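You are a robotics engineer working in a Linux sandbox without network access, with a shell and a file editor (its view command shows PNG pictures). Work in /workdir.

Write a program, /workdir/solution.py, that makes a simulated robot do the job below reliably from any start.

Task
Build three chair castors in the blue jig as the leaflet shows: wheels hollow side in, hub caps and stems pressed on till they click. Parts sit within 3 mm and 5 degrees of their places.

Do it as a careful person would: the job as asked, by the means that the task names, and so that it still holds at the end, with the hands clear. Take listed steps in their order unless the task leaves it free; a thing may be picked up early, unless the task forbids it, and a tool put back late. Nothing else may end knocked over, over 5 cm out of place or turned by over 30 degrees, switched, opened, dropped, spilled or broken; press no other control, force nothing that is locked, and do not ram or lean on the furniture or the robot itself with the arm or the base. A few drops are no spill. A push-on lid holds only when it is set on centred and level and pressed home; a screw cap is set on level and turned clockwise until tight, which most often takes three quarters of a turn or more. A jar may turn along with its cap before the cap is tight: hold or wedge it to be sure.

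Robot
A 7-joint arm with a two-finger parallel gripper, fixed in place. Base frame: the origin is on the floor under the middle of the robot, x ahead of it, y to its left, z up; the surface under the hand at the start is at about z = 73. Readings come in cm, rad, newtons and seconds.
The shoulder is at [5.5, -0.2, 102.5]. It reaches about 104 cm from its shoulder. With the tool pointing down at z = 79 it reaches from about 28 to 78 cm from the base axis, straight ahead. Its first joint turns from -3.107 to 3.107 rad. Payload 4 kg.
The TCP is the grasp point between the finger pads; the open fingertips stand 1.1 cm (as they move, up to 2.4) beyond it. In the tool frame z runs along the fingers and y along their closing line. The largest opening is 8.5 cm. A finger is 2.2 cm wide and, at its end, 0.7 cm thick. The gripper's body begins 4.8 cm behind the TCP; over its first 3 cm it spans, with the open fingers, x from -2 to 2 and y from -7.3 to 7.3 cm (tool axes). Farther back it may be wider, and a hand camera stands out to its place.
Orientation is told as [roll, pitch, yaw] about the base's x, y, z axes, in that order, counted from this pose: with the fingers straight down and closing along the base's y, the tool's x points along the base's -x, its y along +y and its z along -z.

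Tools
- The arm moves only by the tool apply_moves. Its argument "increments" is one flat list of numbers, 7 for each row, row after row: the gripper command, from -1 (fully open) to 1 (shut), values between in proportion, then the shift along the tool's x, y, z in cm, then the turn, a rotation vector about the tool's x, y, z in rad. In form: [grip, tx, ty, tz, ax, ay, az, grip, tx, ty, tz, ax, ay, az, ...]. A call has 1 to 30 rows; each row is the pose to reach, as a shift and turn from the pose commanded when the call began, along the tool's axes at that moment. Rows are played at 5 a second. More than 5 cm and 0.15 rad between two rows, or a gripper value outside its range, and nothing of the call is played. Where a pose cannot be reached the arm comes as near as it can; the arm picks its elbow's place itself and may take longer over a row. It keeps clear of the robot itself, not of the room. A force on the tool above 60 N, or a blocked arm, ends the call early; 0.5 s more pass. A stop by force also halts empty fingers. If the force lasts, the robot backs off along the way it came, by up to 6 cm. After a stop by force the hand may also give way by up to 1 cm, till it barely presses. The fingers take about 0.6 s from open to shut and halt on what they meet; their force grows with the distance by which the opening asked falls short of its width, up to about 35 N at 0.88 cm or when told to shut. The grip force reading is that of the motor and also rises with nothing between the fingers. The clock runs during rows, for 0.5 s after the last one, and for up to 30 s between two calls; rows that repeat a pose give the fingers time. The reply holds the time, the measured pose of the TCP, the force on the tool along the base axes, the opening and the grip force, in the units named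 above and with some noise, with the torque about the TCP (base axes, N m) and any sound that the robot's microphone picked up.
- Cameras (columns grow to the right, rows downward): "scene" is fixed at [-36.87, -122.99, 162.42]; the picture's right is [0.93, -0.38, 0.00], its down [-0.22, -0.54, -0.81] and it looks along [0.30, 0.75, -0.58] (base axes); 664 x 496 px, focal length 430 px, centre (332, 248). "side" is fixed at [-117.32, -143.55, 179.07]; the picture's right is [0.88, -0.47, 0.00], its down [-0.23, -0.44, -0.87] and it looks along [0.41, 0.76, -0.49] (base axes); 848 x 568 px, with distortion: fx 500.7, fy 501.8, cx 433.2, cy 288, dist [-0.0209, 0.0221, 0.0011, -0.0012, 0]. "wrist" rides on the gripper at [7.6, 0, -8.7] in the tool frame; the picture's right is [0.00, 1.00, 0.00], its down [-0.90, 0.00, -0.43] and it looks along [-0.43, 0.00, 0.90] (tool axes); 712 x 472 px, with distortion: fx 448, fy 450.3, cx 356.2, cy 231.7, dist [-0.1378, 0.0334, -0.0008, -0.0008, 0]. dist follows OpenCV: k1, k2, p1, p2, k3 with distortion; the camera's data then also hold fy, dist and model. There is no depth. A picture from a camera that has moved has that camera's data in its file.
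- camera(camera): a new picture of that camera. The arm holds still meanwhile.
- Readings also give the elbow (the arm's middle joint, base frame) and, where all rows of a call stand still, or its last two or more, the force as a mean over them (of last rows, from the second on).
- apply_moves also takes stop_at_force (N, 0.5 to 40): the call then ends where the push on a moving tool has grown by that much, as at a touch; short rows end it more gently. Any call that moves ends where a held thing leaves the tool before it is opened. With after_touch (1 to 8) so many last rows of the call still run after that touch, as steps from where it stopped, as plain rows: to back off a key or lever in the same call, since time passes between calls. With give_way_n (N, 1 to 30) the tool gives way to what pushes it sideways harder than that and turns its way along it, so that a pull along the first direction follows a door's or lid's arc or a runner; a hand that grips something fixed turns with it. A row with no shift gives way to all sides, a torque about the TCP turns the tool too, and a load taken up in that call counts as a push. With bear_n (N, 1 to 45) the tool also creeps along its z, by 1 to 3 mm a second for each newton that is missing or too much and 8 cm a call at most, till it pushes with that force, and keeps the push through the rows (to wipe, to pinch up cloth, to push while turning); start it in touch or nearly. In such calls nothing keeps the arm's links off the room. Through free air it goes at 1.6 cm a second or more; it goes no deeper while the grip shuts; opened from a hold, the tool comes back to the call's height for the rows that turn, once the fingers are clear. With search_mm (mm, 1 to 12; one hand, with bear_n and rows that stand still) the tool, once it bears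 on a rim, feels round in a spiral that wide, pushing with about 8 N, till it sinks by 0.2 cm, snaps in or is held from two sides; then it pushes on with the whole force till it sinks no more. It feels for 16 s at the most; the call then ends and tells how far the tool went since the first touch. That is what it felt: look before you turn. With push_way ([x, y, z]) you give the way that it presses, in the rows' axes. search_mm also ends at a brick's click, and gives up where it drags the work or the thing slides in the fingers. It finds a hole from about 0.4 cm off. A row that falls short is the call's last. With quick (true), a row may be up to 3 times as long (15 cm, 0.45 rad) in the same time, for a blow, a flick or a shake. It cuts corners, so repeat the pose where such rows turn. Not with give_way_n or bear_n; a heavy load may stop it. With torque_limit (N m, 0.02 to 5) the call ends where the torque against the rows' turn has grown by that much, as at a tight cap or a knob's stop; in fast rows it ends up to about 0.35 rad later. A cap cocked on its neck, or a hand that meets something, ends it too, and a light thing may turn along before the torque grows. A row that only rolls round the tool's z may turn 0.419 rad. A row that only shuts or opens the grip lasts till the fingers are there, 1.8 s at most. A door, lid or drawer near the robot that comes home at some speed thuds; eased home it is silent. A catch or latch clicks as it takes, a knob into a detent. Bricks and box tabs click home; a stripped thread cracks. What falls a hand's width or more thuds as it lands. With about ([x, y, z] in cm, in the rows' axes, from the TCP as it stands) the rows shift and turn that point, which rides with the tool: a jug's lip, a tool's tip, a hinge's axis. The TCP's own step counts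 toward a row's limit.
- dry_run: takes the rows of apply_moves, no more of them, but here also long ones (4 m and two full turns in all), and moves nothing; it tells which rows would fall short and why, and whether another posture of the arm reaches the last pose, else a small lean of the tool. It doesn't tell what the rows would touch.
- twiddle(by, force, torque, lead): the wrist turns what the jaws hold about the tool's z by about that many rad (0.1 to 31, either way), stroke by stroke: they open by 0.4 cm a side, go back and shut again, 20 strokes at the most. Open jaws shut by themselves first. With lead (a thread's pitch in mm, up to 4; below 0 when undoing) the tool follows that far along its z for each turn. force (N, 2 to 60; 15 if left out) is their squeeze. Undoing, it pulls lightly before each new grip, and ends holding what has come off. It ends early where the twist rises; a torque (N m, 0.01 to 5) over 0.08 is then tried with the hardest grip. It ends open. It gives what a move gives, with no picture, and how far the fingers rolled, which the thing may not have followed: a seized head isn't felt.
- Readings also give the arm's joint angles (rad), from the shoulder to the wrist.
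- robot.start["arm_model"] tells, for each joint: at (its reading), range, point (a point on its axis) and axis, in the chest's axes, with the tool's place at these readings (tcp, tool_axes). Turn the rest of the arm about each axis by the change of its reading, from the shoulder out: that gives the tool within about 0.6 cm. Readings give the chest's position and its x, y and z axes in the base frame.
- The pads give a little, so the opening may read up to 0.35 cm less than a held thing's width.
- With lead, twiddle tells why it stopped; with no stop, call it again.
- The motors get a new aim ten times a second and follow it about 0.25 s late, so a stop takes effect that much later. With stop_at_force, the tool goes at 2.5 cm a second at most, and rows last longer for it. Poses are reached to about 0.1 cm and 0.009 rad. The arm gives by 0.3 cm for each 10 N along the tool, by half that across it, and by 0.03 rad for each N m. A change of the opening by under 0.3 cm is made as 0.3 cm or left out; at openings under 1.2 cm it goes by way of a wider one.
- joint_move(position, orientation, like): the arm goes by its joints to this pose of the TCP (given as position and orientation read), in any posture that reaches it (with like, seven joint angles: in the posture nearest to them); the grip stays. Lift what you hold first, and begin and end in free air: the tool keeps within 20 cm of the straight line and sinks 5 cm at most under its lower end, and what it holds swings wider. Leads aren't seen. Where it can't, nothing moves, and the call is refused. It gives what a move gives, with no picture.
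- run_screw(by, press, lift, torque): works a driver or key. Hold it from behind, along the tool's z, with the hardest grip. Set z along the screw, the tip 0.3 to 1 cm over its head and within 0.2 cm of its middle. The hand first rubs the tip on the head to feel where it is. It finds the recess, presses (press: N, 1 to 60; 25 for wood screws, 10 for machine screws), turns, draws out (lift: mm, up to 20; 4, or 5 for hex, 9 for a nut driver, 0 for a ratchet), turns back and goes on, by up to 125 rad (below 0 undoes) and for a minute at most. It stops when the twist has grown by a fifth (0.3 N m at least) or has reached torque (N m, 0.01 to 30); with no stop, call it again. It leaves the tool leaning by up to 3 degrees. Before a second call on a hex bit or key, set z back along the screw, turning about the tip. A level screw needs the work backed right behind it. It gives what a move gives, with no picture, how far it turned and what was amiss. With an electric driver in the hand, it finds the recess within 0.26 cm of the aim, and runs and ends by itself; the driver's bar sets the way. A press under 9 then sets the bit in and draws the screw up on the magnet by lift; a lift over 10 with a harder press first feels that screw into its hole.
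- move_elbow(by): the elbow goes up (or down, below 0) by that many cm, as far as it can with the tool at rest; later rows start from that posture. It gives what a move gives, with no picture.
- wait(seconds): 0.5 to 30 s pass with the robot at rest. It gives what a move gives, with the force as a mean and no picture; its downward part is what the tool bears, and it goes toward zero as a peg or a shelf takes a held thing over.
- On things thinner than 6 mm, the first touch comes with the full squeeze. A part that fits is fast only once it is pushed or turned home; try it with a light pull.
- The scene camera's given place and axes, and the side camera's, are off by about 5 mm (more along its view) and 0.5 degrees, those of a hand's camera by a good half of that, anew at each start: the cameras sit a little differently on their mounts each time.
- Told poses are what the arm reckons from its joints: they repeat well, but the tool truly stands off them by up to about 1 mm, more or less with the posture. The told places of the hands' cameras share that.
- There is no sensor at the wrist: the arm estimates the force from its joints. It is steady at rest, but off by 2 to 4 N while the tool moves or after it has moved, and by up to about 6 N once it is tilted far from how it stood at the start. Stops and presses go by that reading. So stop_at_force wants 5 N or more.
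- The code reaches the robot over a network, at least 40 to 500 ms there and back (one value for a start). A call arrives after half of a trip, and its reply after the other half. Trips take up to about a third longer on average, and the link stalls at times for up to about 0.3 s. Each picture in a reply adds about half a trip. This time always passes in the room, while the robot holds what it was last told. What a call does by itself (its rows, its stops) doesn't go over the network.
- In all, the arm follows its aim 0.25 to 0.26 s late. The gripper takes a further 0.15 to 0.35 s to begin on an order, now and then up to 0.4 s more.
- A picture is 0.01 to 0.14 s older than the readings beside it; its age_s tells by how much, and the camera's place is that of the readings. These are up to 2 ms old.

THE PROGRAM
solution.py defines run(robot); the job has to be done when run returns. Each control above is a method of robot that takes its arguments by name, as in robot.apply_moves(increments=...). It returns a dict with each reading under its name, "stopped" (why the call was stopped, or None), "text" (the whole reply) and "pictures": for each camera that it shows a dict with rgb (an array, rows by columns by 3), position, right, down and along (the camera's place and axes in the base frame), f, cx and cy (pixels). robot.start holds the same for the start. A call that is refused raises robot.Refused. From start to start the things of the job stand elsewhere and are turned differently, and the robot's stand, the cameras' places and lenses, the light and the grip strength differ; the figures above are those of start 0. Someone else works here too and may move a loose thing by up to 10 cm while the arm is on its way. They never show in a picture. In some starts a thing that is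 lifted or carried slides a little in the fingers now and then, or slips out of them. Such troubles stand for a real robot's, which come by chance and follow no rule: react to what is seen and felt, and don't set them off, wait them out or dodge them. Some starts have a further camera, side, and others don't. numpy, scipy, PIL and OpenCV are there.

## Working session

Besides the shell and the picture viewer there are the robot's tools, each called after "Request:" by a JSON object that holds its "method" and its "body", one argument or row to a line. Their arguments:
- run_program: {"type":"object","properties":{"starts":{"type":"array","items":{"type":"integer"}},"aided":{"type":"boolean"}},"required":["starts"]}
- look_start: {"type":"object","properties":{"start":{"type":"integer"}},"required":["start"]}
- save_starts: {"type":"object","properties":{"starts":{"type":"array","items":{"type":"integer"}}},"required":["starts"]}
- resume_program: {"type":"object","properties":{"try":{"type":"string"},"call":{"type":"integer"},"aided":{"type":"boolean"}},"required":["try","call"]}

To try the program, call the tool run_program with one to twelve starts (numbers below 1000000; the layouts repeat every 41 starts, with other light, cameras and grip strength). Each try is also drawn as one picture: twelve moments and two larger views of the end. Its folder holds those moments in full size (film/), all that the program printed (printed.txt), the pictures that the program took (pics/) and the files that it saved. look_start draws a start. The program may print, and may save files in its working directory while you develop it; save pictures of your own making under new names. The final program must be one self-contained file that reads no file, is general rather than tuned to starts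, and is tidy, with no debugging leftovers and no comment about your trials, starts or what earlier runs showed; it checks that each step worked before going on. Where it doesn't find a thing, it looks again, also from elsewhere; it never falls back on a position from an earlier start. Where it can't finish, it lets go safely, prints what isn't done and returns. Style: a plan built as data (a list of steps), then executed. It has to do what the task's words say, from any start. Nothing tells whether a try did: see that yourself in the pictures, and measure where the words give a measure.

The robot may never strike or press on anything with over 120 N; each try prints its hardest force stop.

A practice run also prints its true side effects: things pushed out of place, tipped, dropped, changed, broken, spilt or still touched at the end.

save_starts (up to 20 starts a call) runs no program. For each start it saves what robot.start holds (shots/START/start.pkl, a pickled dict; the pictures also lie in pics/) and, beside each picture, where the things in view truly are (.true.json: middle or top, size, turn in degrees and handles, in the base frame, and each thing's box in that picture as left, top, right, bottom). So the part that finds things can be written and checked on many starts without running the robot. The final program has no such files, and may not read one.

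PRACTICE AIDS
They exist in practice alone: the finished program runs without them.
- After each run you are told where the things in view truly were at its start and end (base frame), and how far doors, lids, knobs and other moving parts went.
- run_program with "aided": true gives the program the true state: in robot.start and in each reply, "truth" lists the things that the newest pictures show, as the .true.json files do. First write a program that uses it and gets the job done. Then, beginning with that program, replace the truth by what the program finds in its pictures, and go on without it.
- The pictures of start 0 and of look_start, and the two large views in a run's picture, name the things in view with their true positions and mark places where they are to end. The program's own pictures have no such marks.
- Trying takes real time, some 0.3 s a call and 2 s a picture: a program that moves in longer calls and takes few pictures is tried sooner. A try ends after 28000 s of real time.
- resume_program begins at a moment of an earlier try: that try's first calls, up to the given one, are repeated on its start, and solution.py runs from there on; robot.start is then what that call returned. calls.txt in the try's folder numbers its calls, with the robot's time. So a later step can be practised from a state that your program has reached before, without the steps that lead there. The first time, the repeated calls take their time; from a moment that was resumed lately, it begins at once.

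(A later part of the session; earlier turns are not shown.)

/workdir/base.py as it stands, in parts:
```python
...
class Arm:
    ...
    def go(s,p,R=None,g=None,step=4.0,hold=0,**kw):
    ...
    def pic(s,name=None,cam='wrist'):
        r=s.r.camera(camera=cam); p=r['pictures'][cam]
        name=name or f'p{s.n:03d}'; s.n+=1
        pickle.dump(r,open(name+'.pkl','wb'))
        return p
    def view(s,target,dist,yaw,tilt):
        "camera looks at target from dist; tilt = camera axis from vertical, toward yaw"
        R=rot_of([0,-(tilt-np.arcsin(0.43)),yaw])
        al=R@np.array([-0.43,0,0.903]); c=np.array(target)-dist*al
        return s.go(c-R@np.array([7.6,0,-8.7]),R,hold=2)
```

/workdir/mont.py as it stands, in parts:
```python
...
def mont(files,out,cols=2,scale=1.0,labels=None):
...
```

View /workdir/v/a.png

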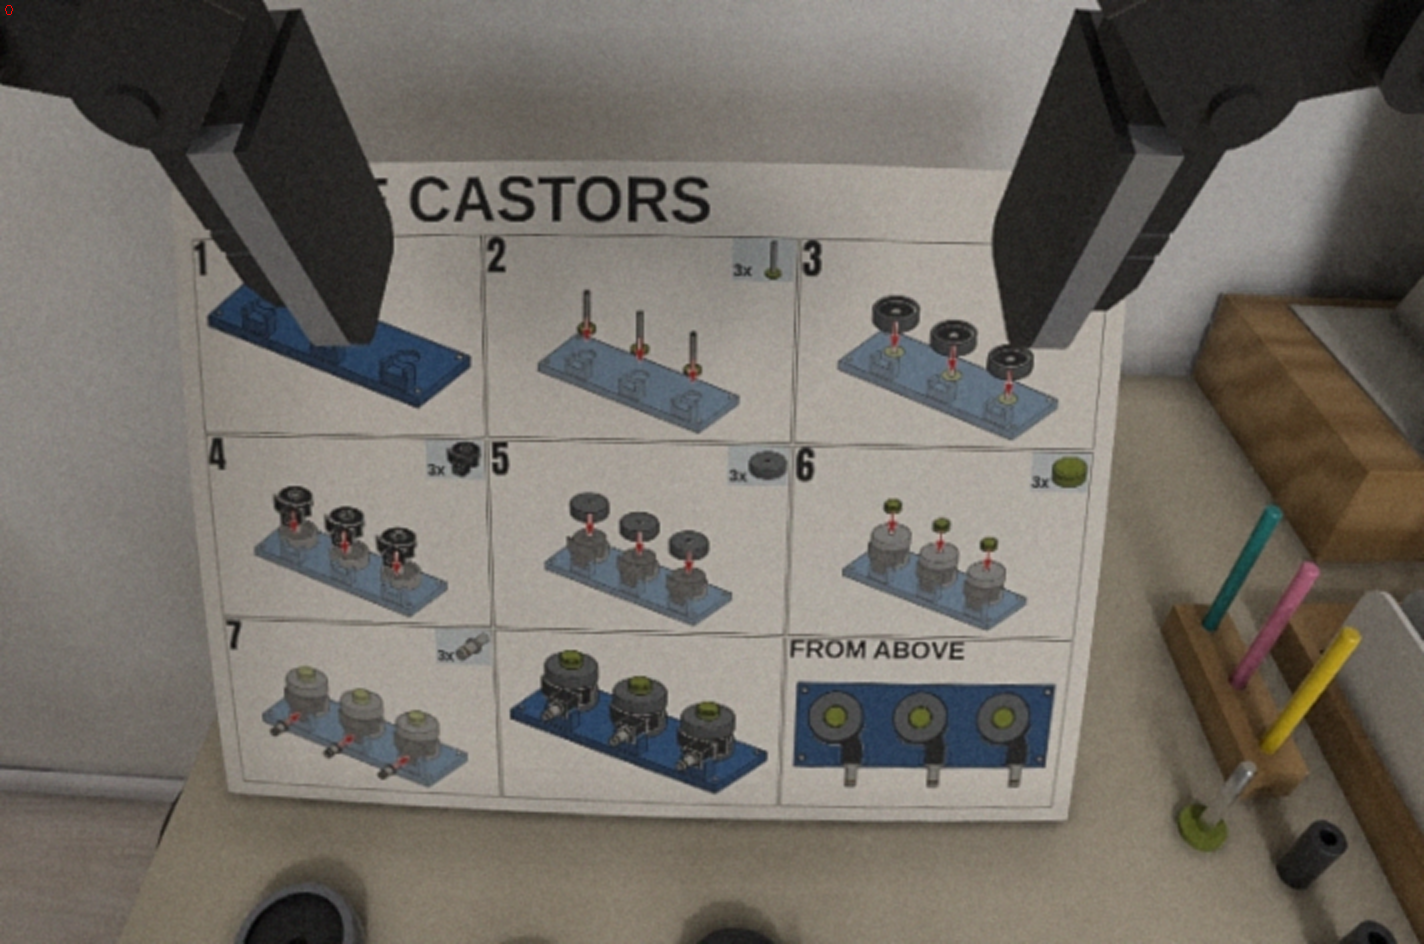

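View /workdir/v/b.png

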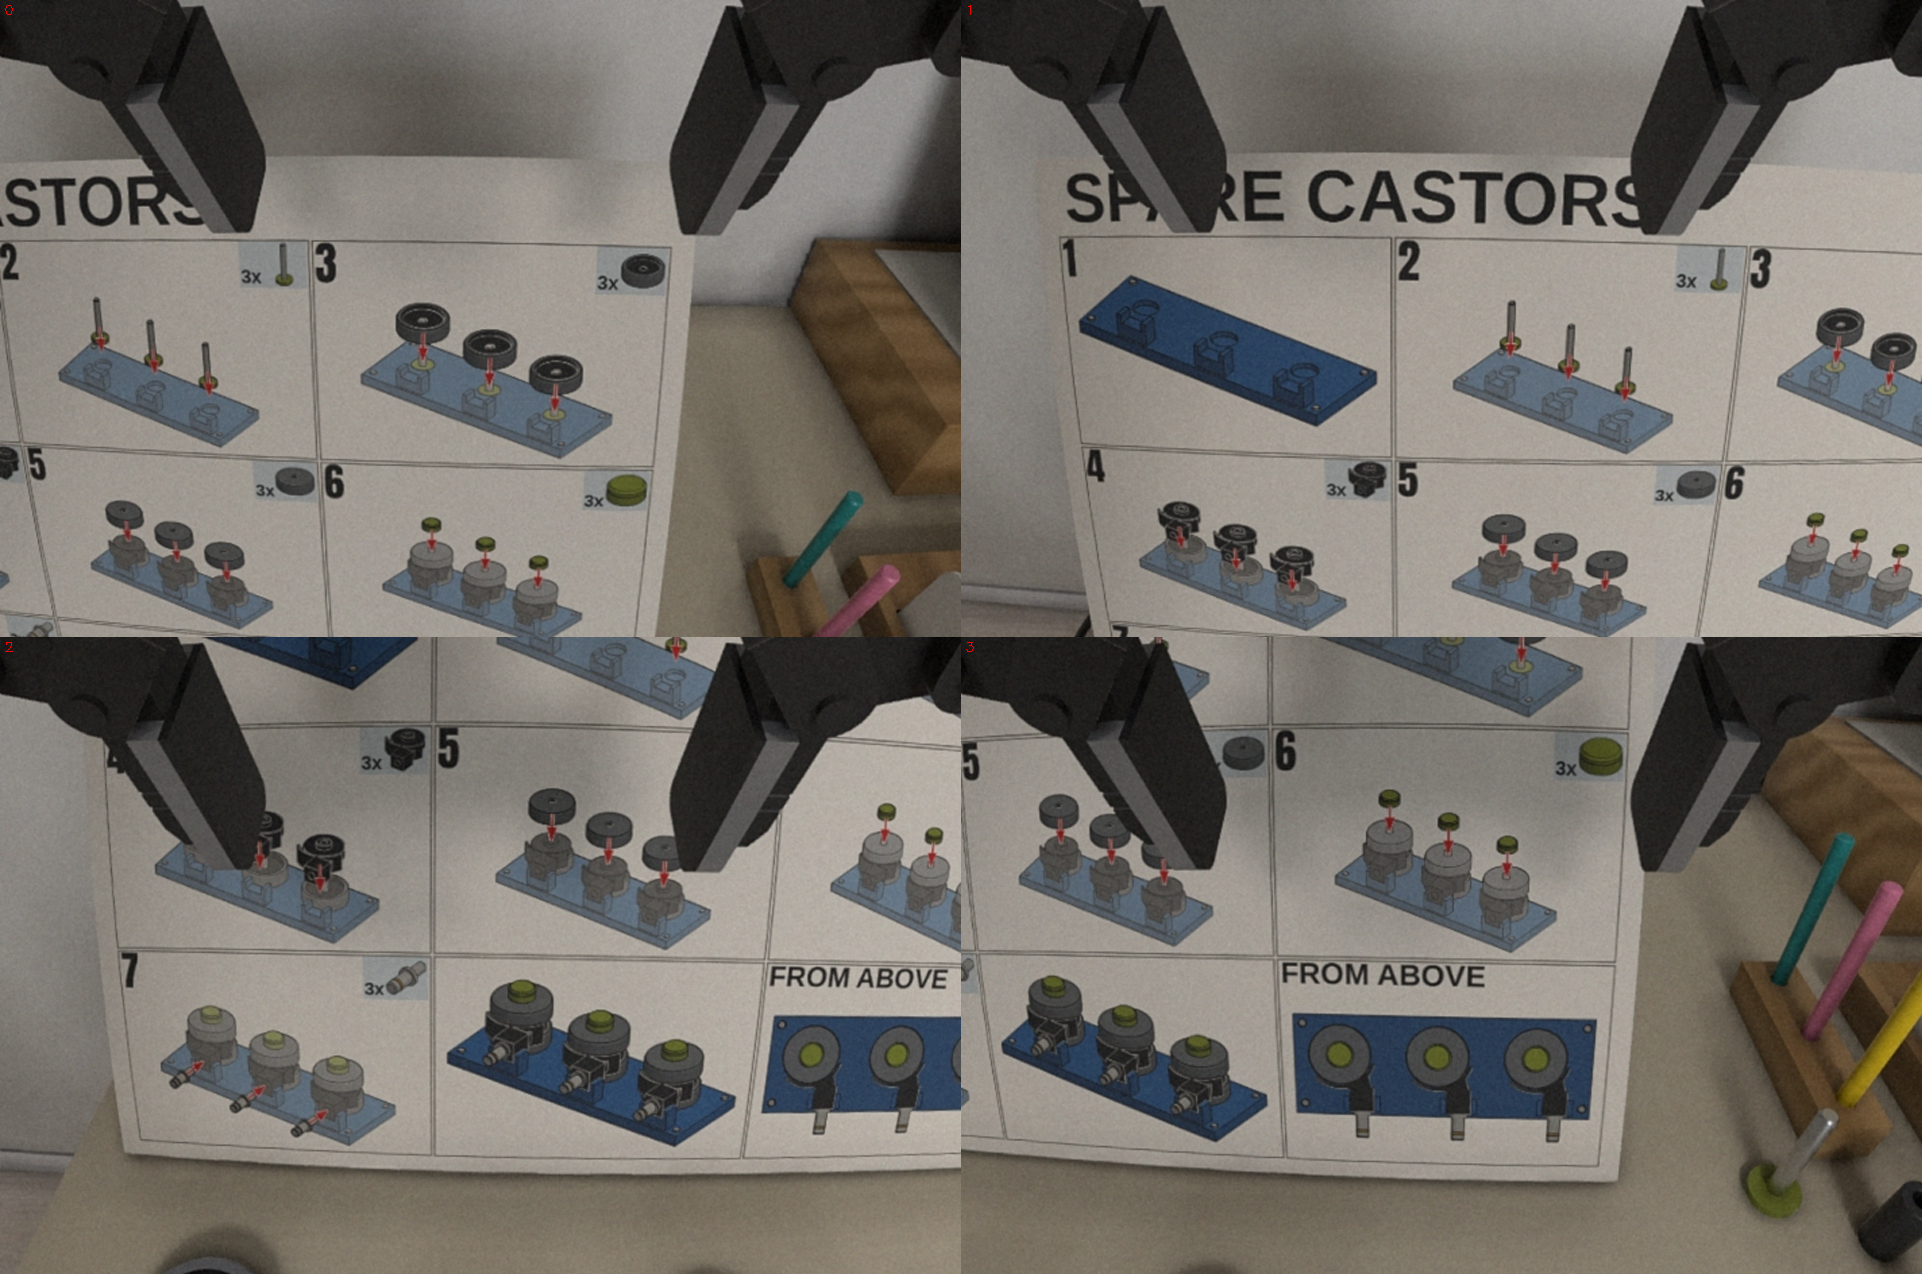

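View /workdir/v/c.png

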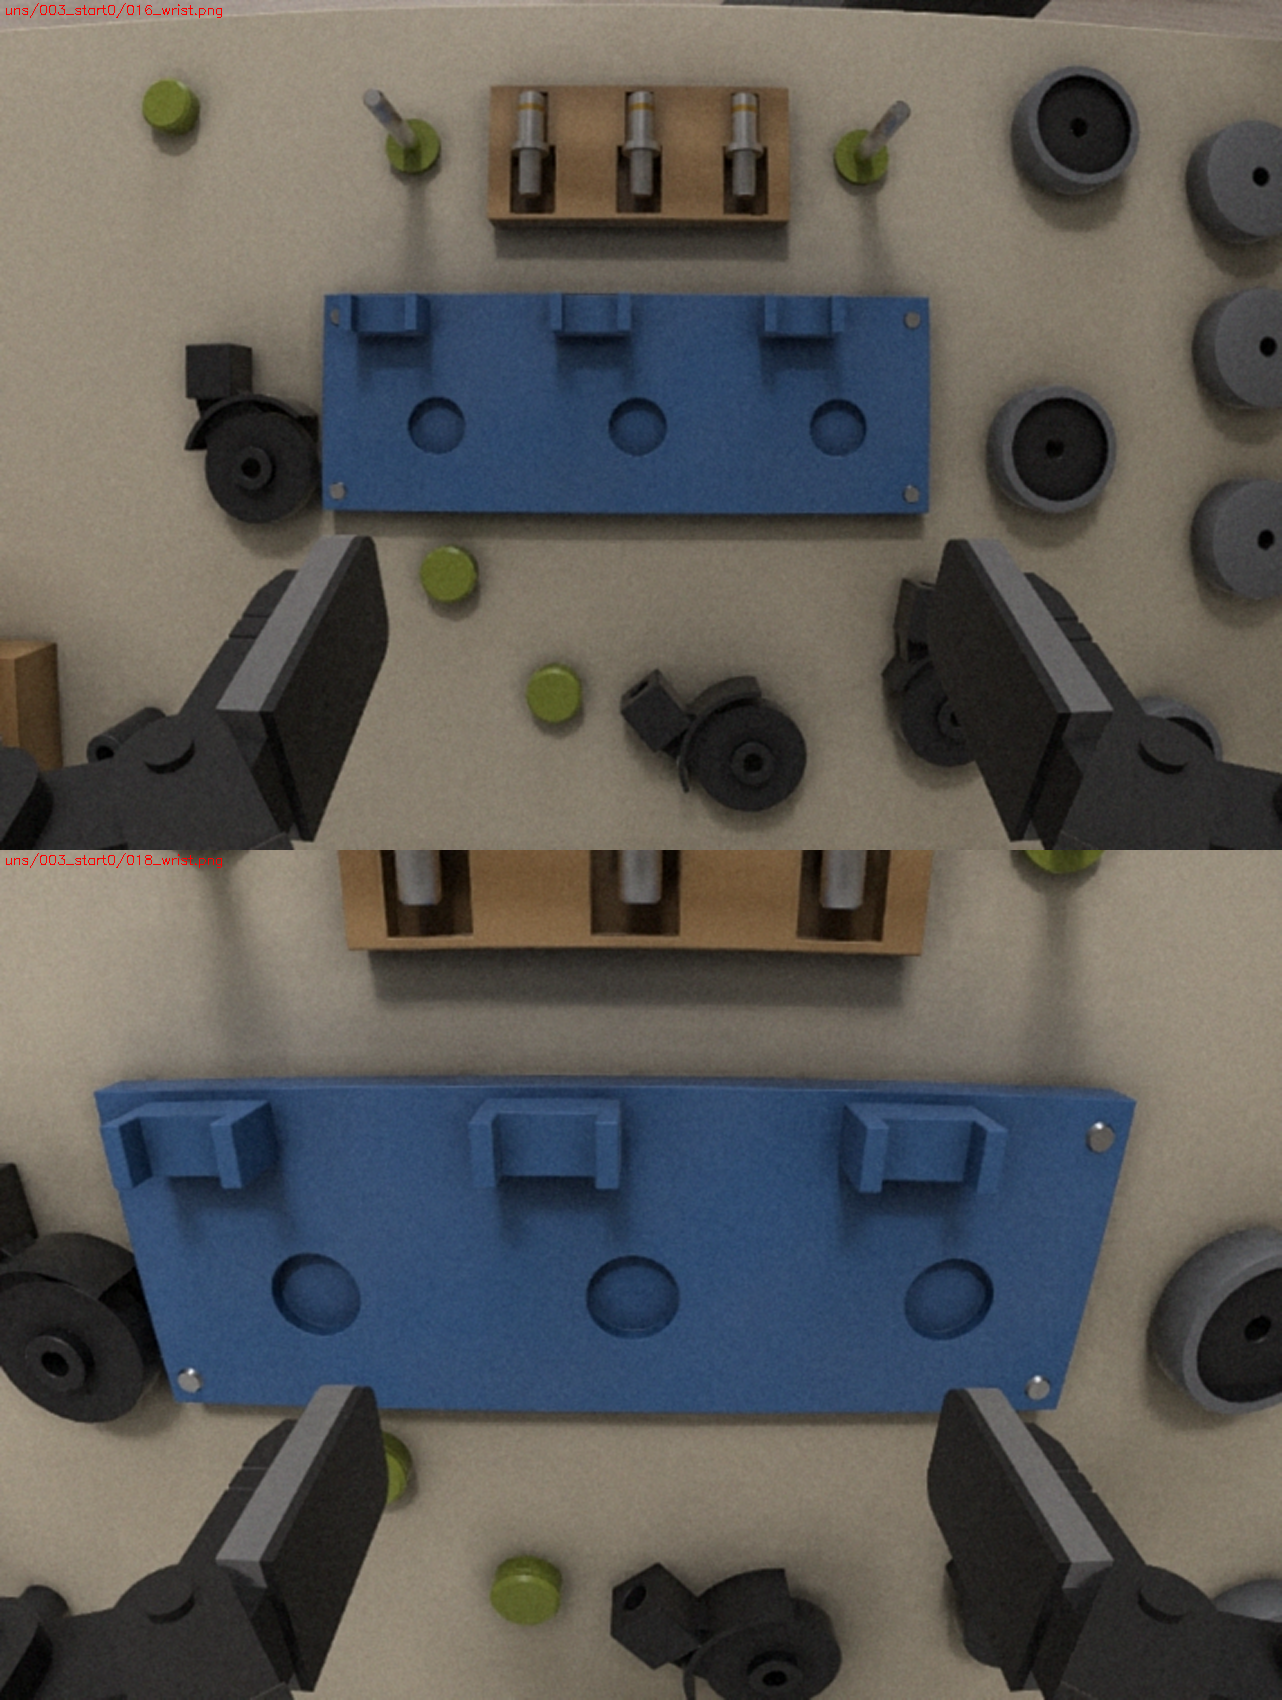

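```bash
cd /workdir; cat > probe.py <<'E'
def run(robot):
    a=Arm(robot)
    a.go([35,-35,100])
    T=dict(body=[44,-46.6,75],stem=[31.6,-30,75],axle=[31,-40.3,75.5],jig=[41.5,-31,75],wheel=[42,-8,74.5],cap=[52,-36,74])
    for k,t in T.items():
        base=np.arctan2(t[1],t[0]-6)
        y0=0 if k!='wheel' else 0.35
        a.view(t,22,y0,0.0); a.pic(k+'_a')
        a.view(t,17.5,y0,0.0); a.pic(k+'_b')
        a.view(t,20,y0,0.7); a.pic(k+'_c')
        if k!='wheel':
            a.view(t,20,y0,1.15); a.pic(k+'_d')
        a.view(t,22,y0,0.44)
        a.view(t,20,np.pi/2,0.0); a.pic(k+'_e')
        a.view(t,20,np.pi/2,0.9); a.pic(k+'_f')
        a.view(t,22,np.pi/2,0.44)
        if k!='cap':
            a.view(t,20,3.1,0.0); a.pic(k+'_g')
            a.view(t,20,3.1,0.7); a.pic(k+'_h')
            a.view(t,24,np.pi/2,0.44)
E
cat base.py probe.py > solution.py
```

```text
(no output)
```

Request:
{"method": "run_program", "body": {
  "starts": [0]
}}

```text
start 0: the program ran to its end; ended at 193 s after 108 calls; force stops 0; side effects: none; picture: runs/004_start0/film.png
truly, at the start (base frame, cm): 
truly, at the end (base frame, cm):
```

```bash
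cd /workdir; cat > geo.py <<'E'
import numpy as np, cv2, pickle
def load(f): 
    r=pickle.load(open(f,'rb')); return r['pictures']['wrist'],r
def proj(p,X):
    X=np.atleast_2d(X)-p['position']; c=np.stack([X@p['right'],X@p['down'],X@p['along']],-1)
    x,y=c[:,0]/c[:,2],c[:,1]/c[:,2]; k1,k2,p1,p2,k3=p['dist']; r2=x*x+y*y; d=1+k1*r2+k2*r2*r2
    return np.stack([p['cx']+p['f']*(x*d+2*p1*x*y+p2*(r2+2*x*x)),p['cy']+p['fy']*(y*d+p1*(r2+2*y*y)+2*p2*x*y)],-1)
def ray(p,uv):
    K=np.array([[p['f'],0,p['cx']],[0,p['fy'],p['cy']],[0,0,1]])
    n=cv2.undistortPointsIter(np.array(uv,float).reshape(-1,1,2),K,p['dist'],None,None,(3,50,1e-9)).reshape(-1,2)
    return n[:,:1]*p['right']+n[:,1:]*p['down']+p['along']
def crop(p,half=120,scale=2.5,c=None,gamma=0.55):
    c=c or (356,232); im=p['rgb'][max(0,c[1]-half):c[1]+half,max(0,c[0]-half):c[0]+half,::-1]
    im=(255*np.clip(im/200.,0,1)**gamma).astype(np.uint8)
    return cv2.resize(im,None,fx=scale,fy=scale,interpolation=cv2.INTER_CUBIC)
E
python3 -c "
from geo import *; import mont,os
for k,h,s in (('body',120,2.0),('stem',160,1.5),('axle',100,2.4),('jig',120,2.0),('wheel',200,1.2),('cap',120,2)):
    fs=[f'runs/004_start0/{k}_{c}.pkl' for c in 'abcdefgh']; fs=[f for f in fs if os.path.exists(f)]
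    mont.mont([crop(load(f)[0],h,s) for f in fs],f'v/{k}.png',4,1,labels=[f[-10:] for f in fs])
"
```

```text
(no output)
```

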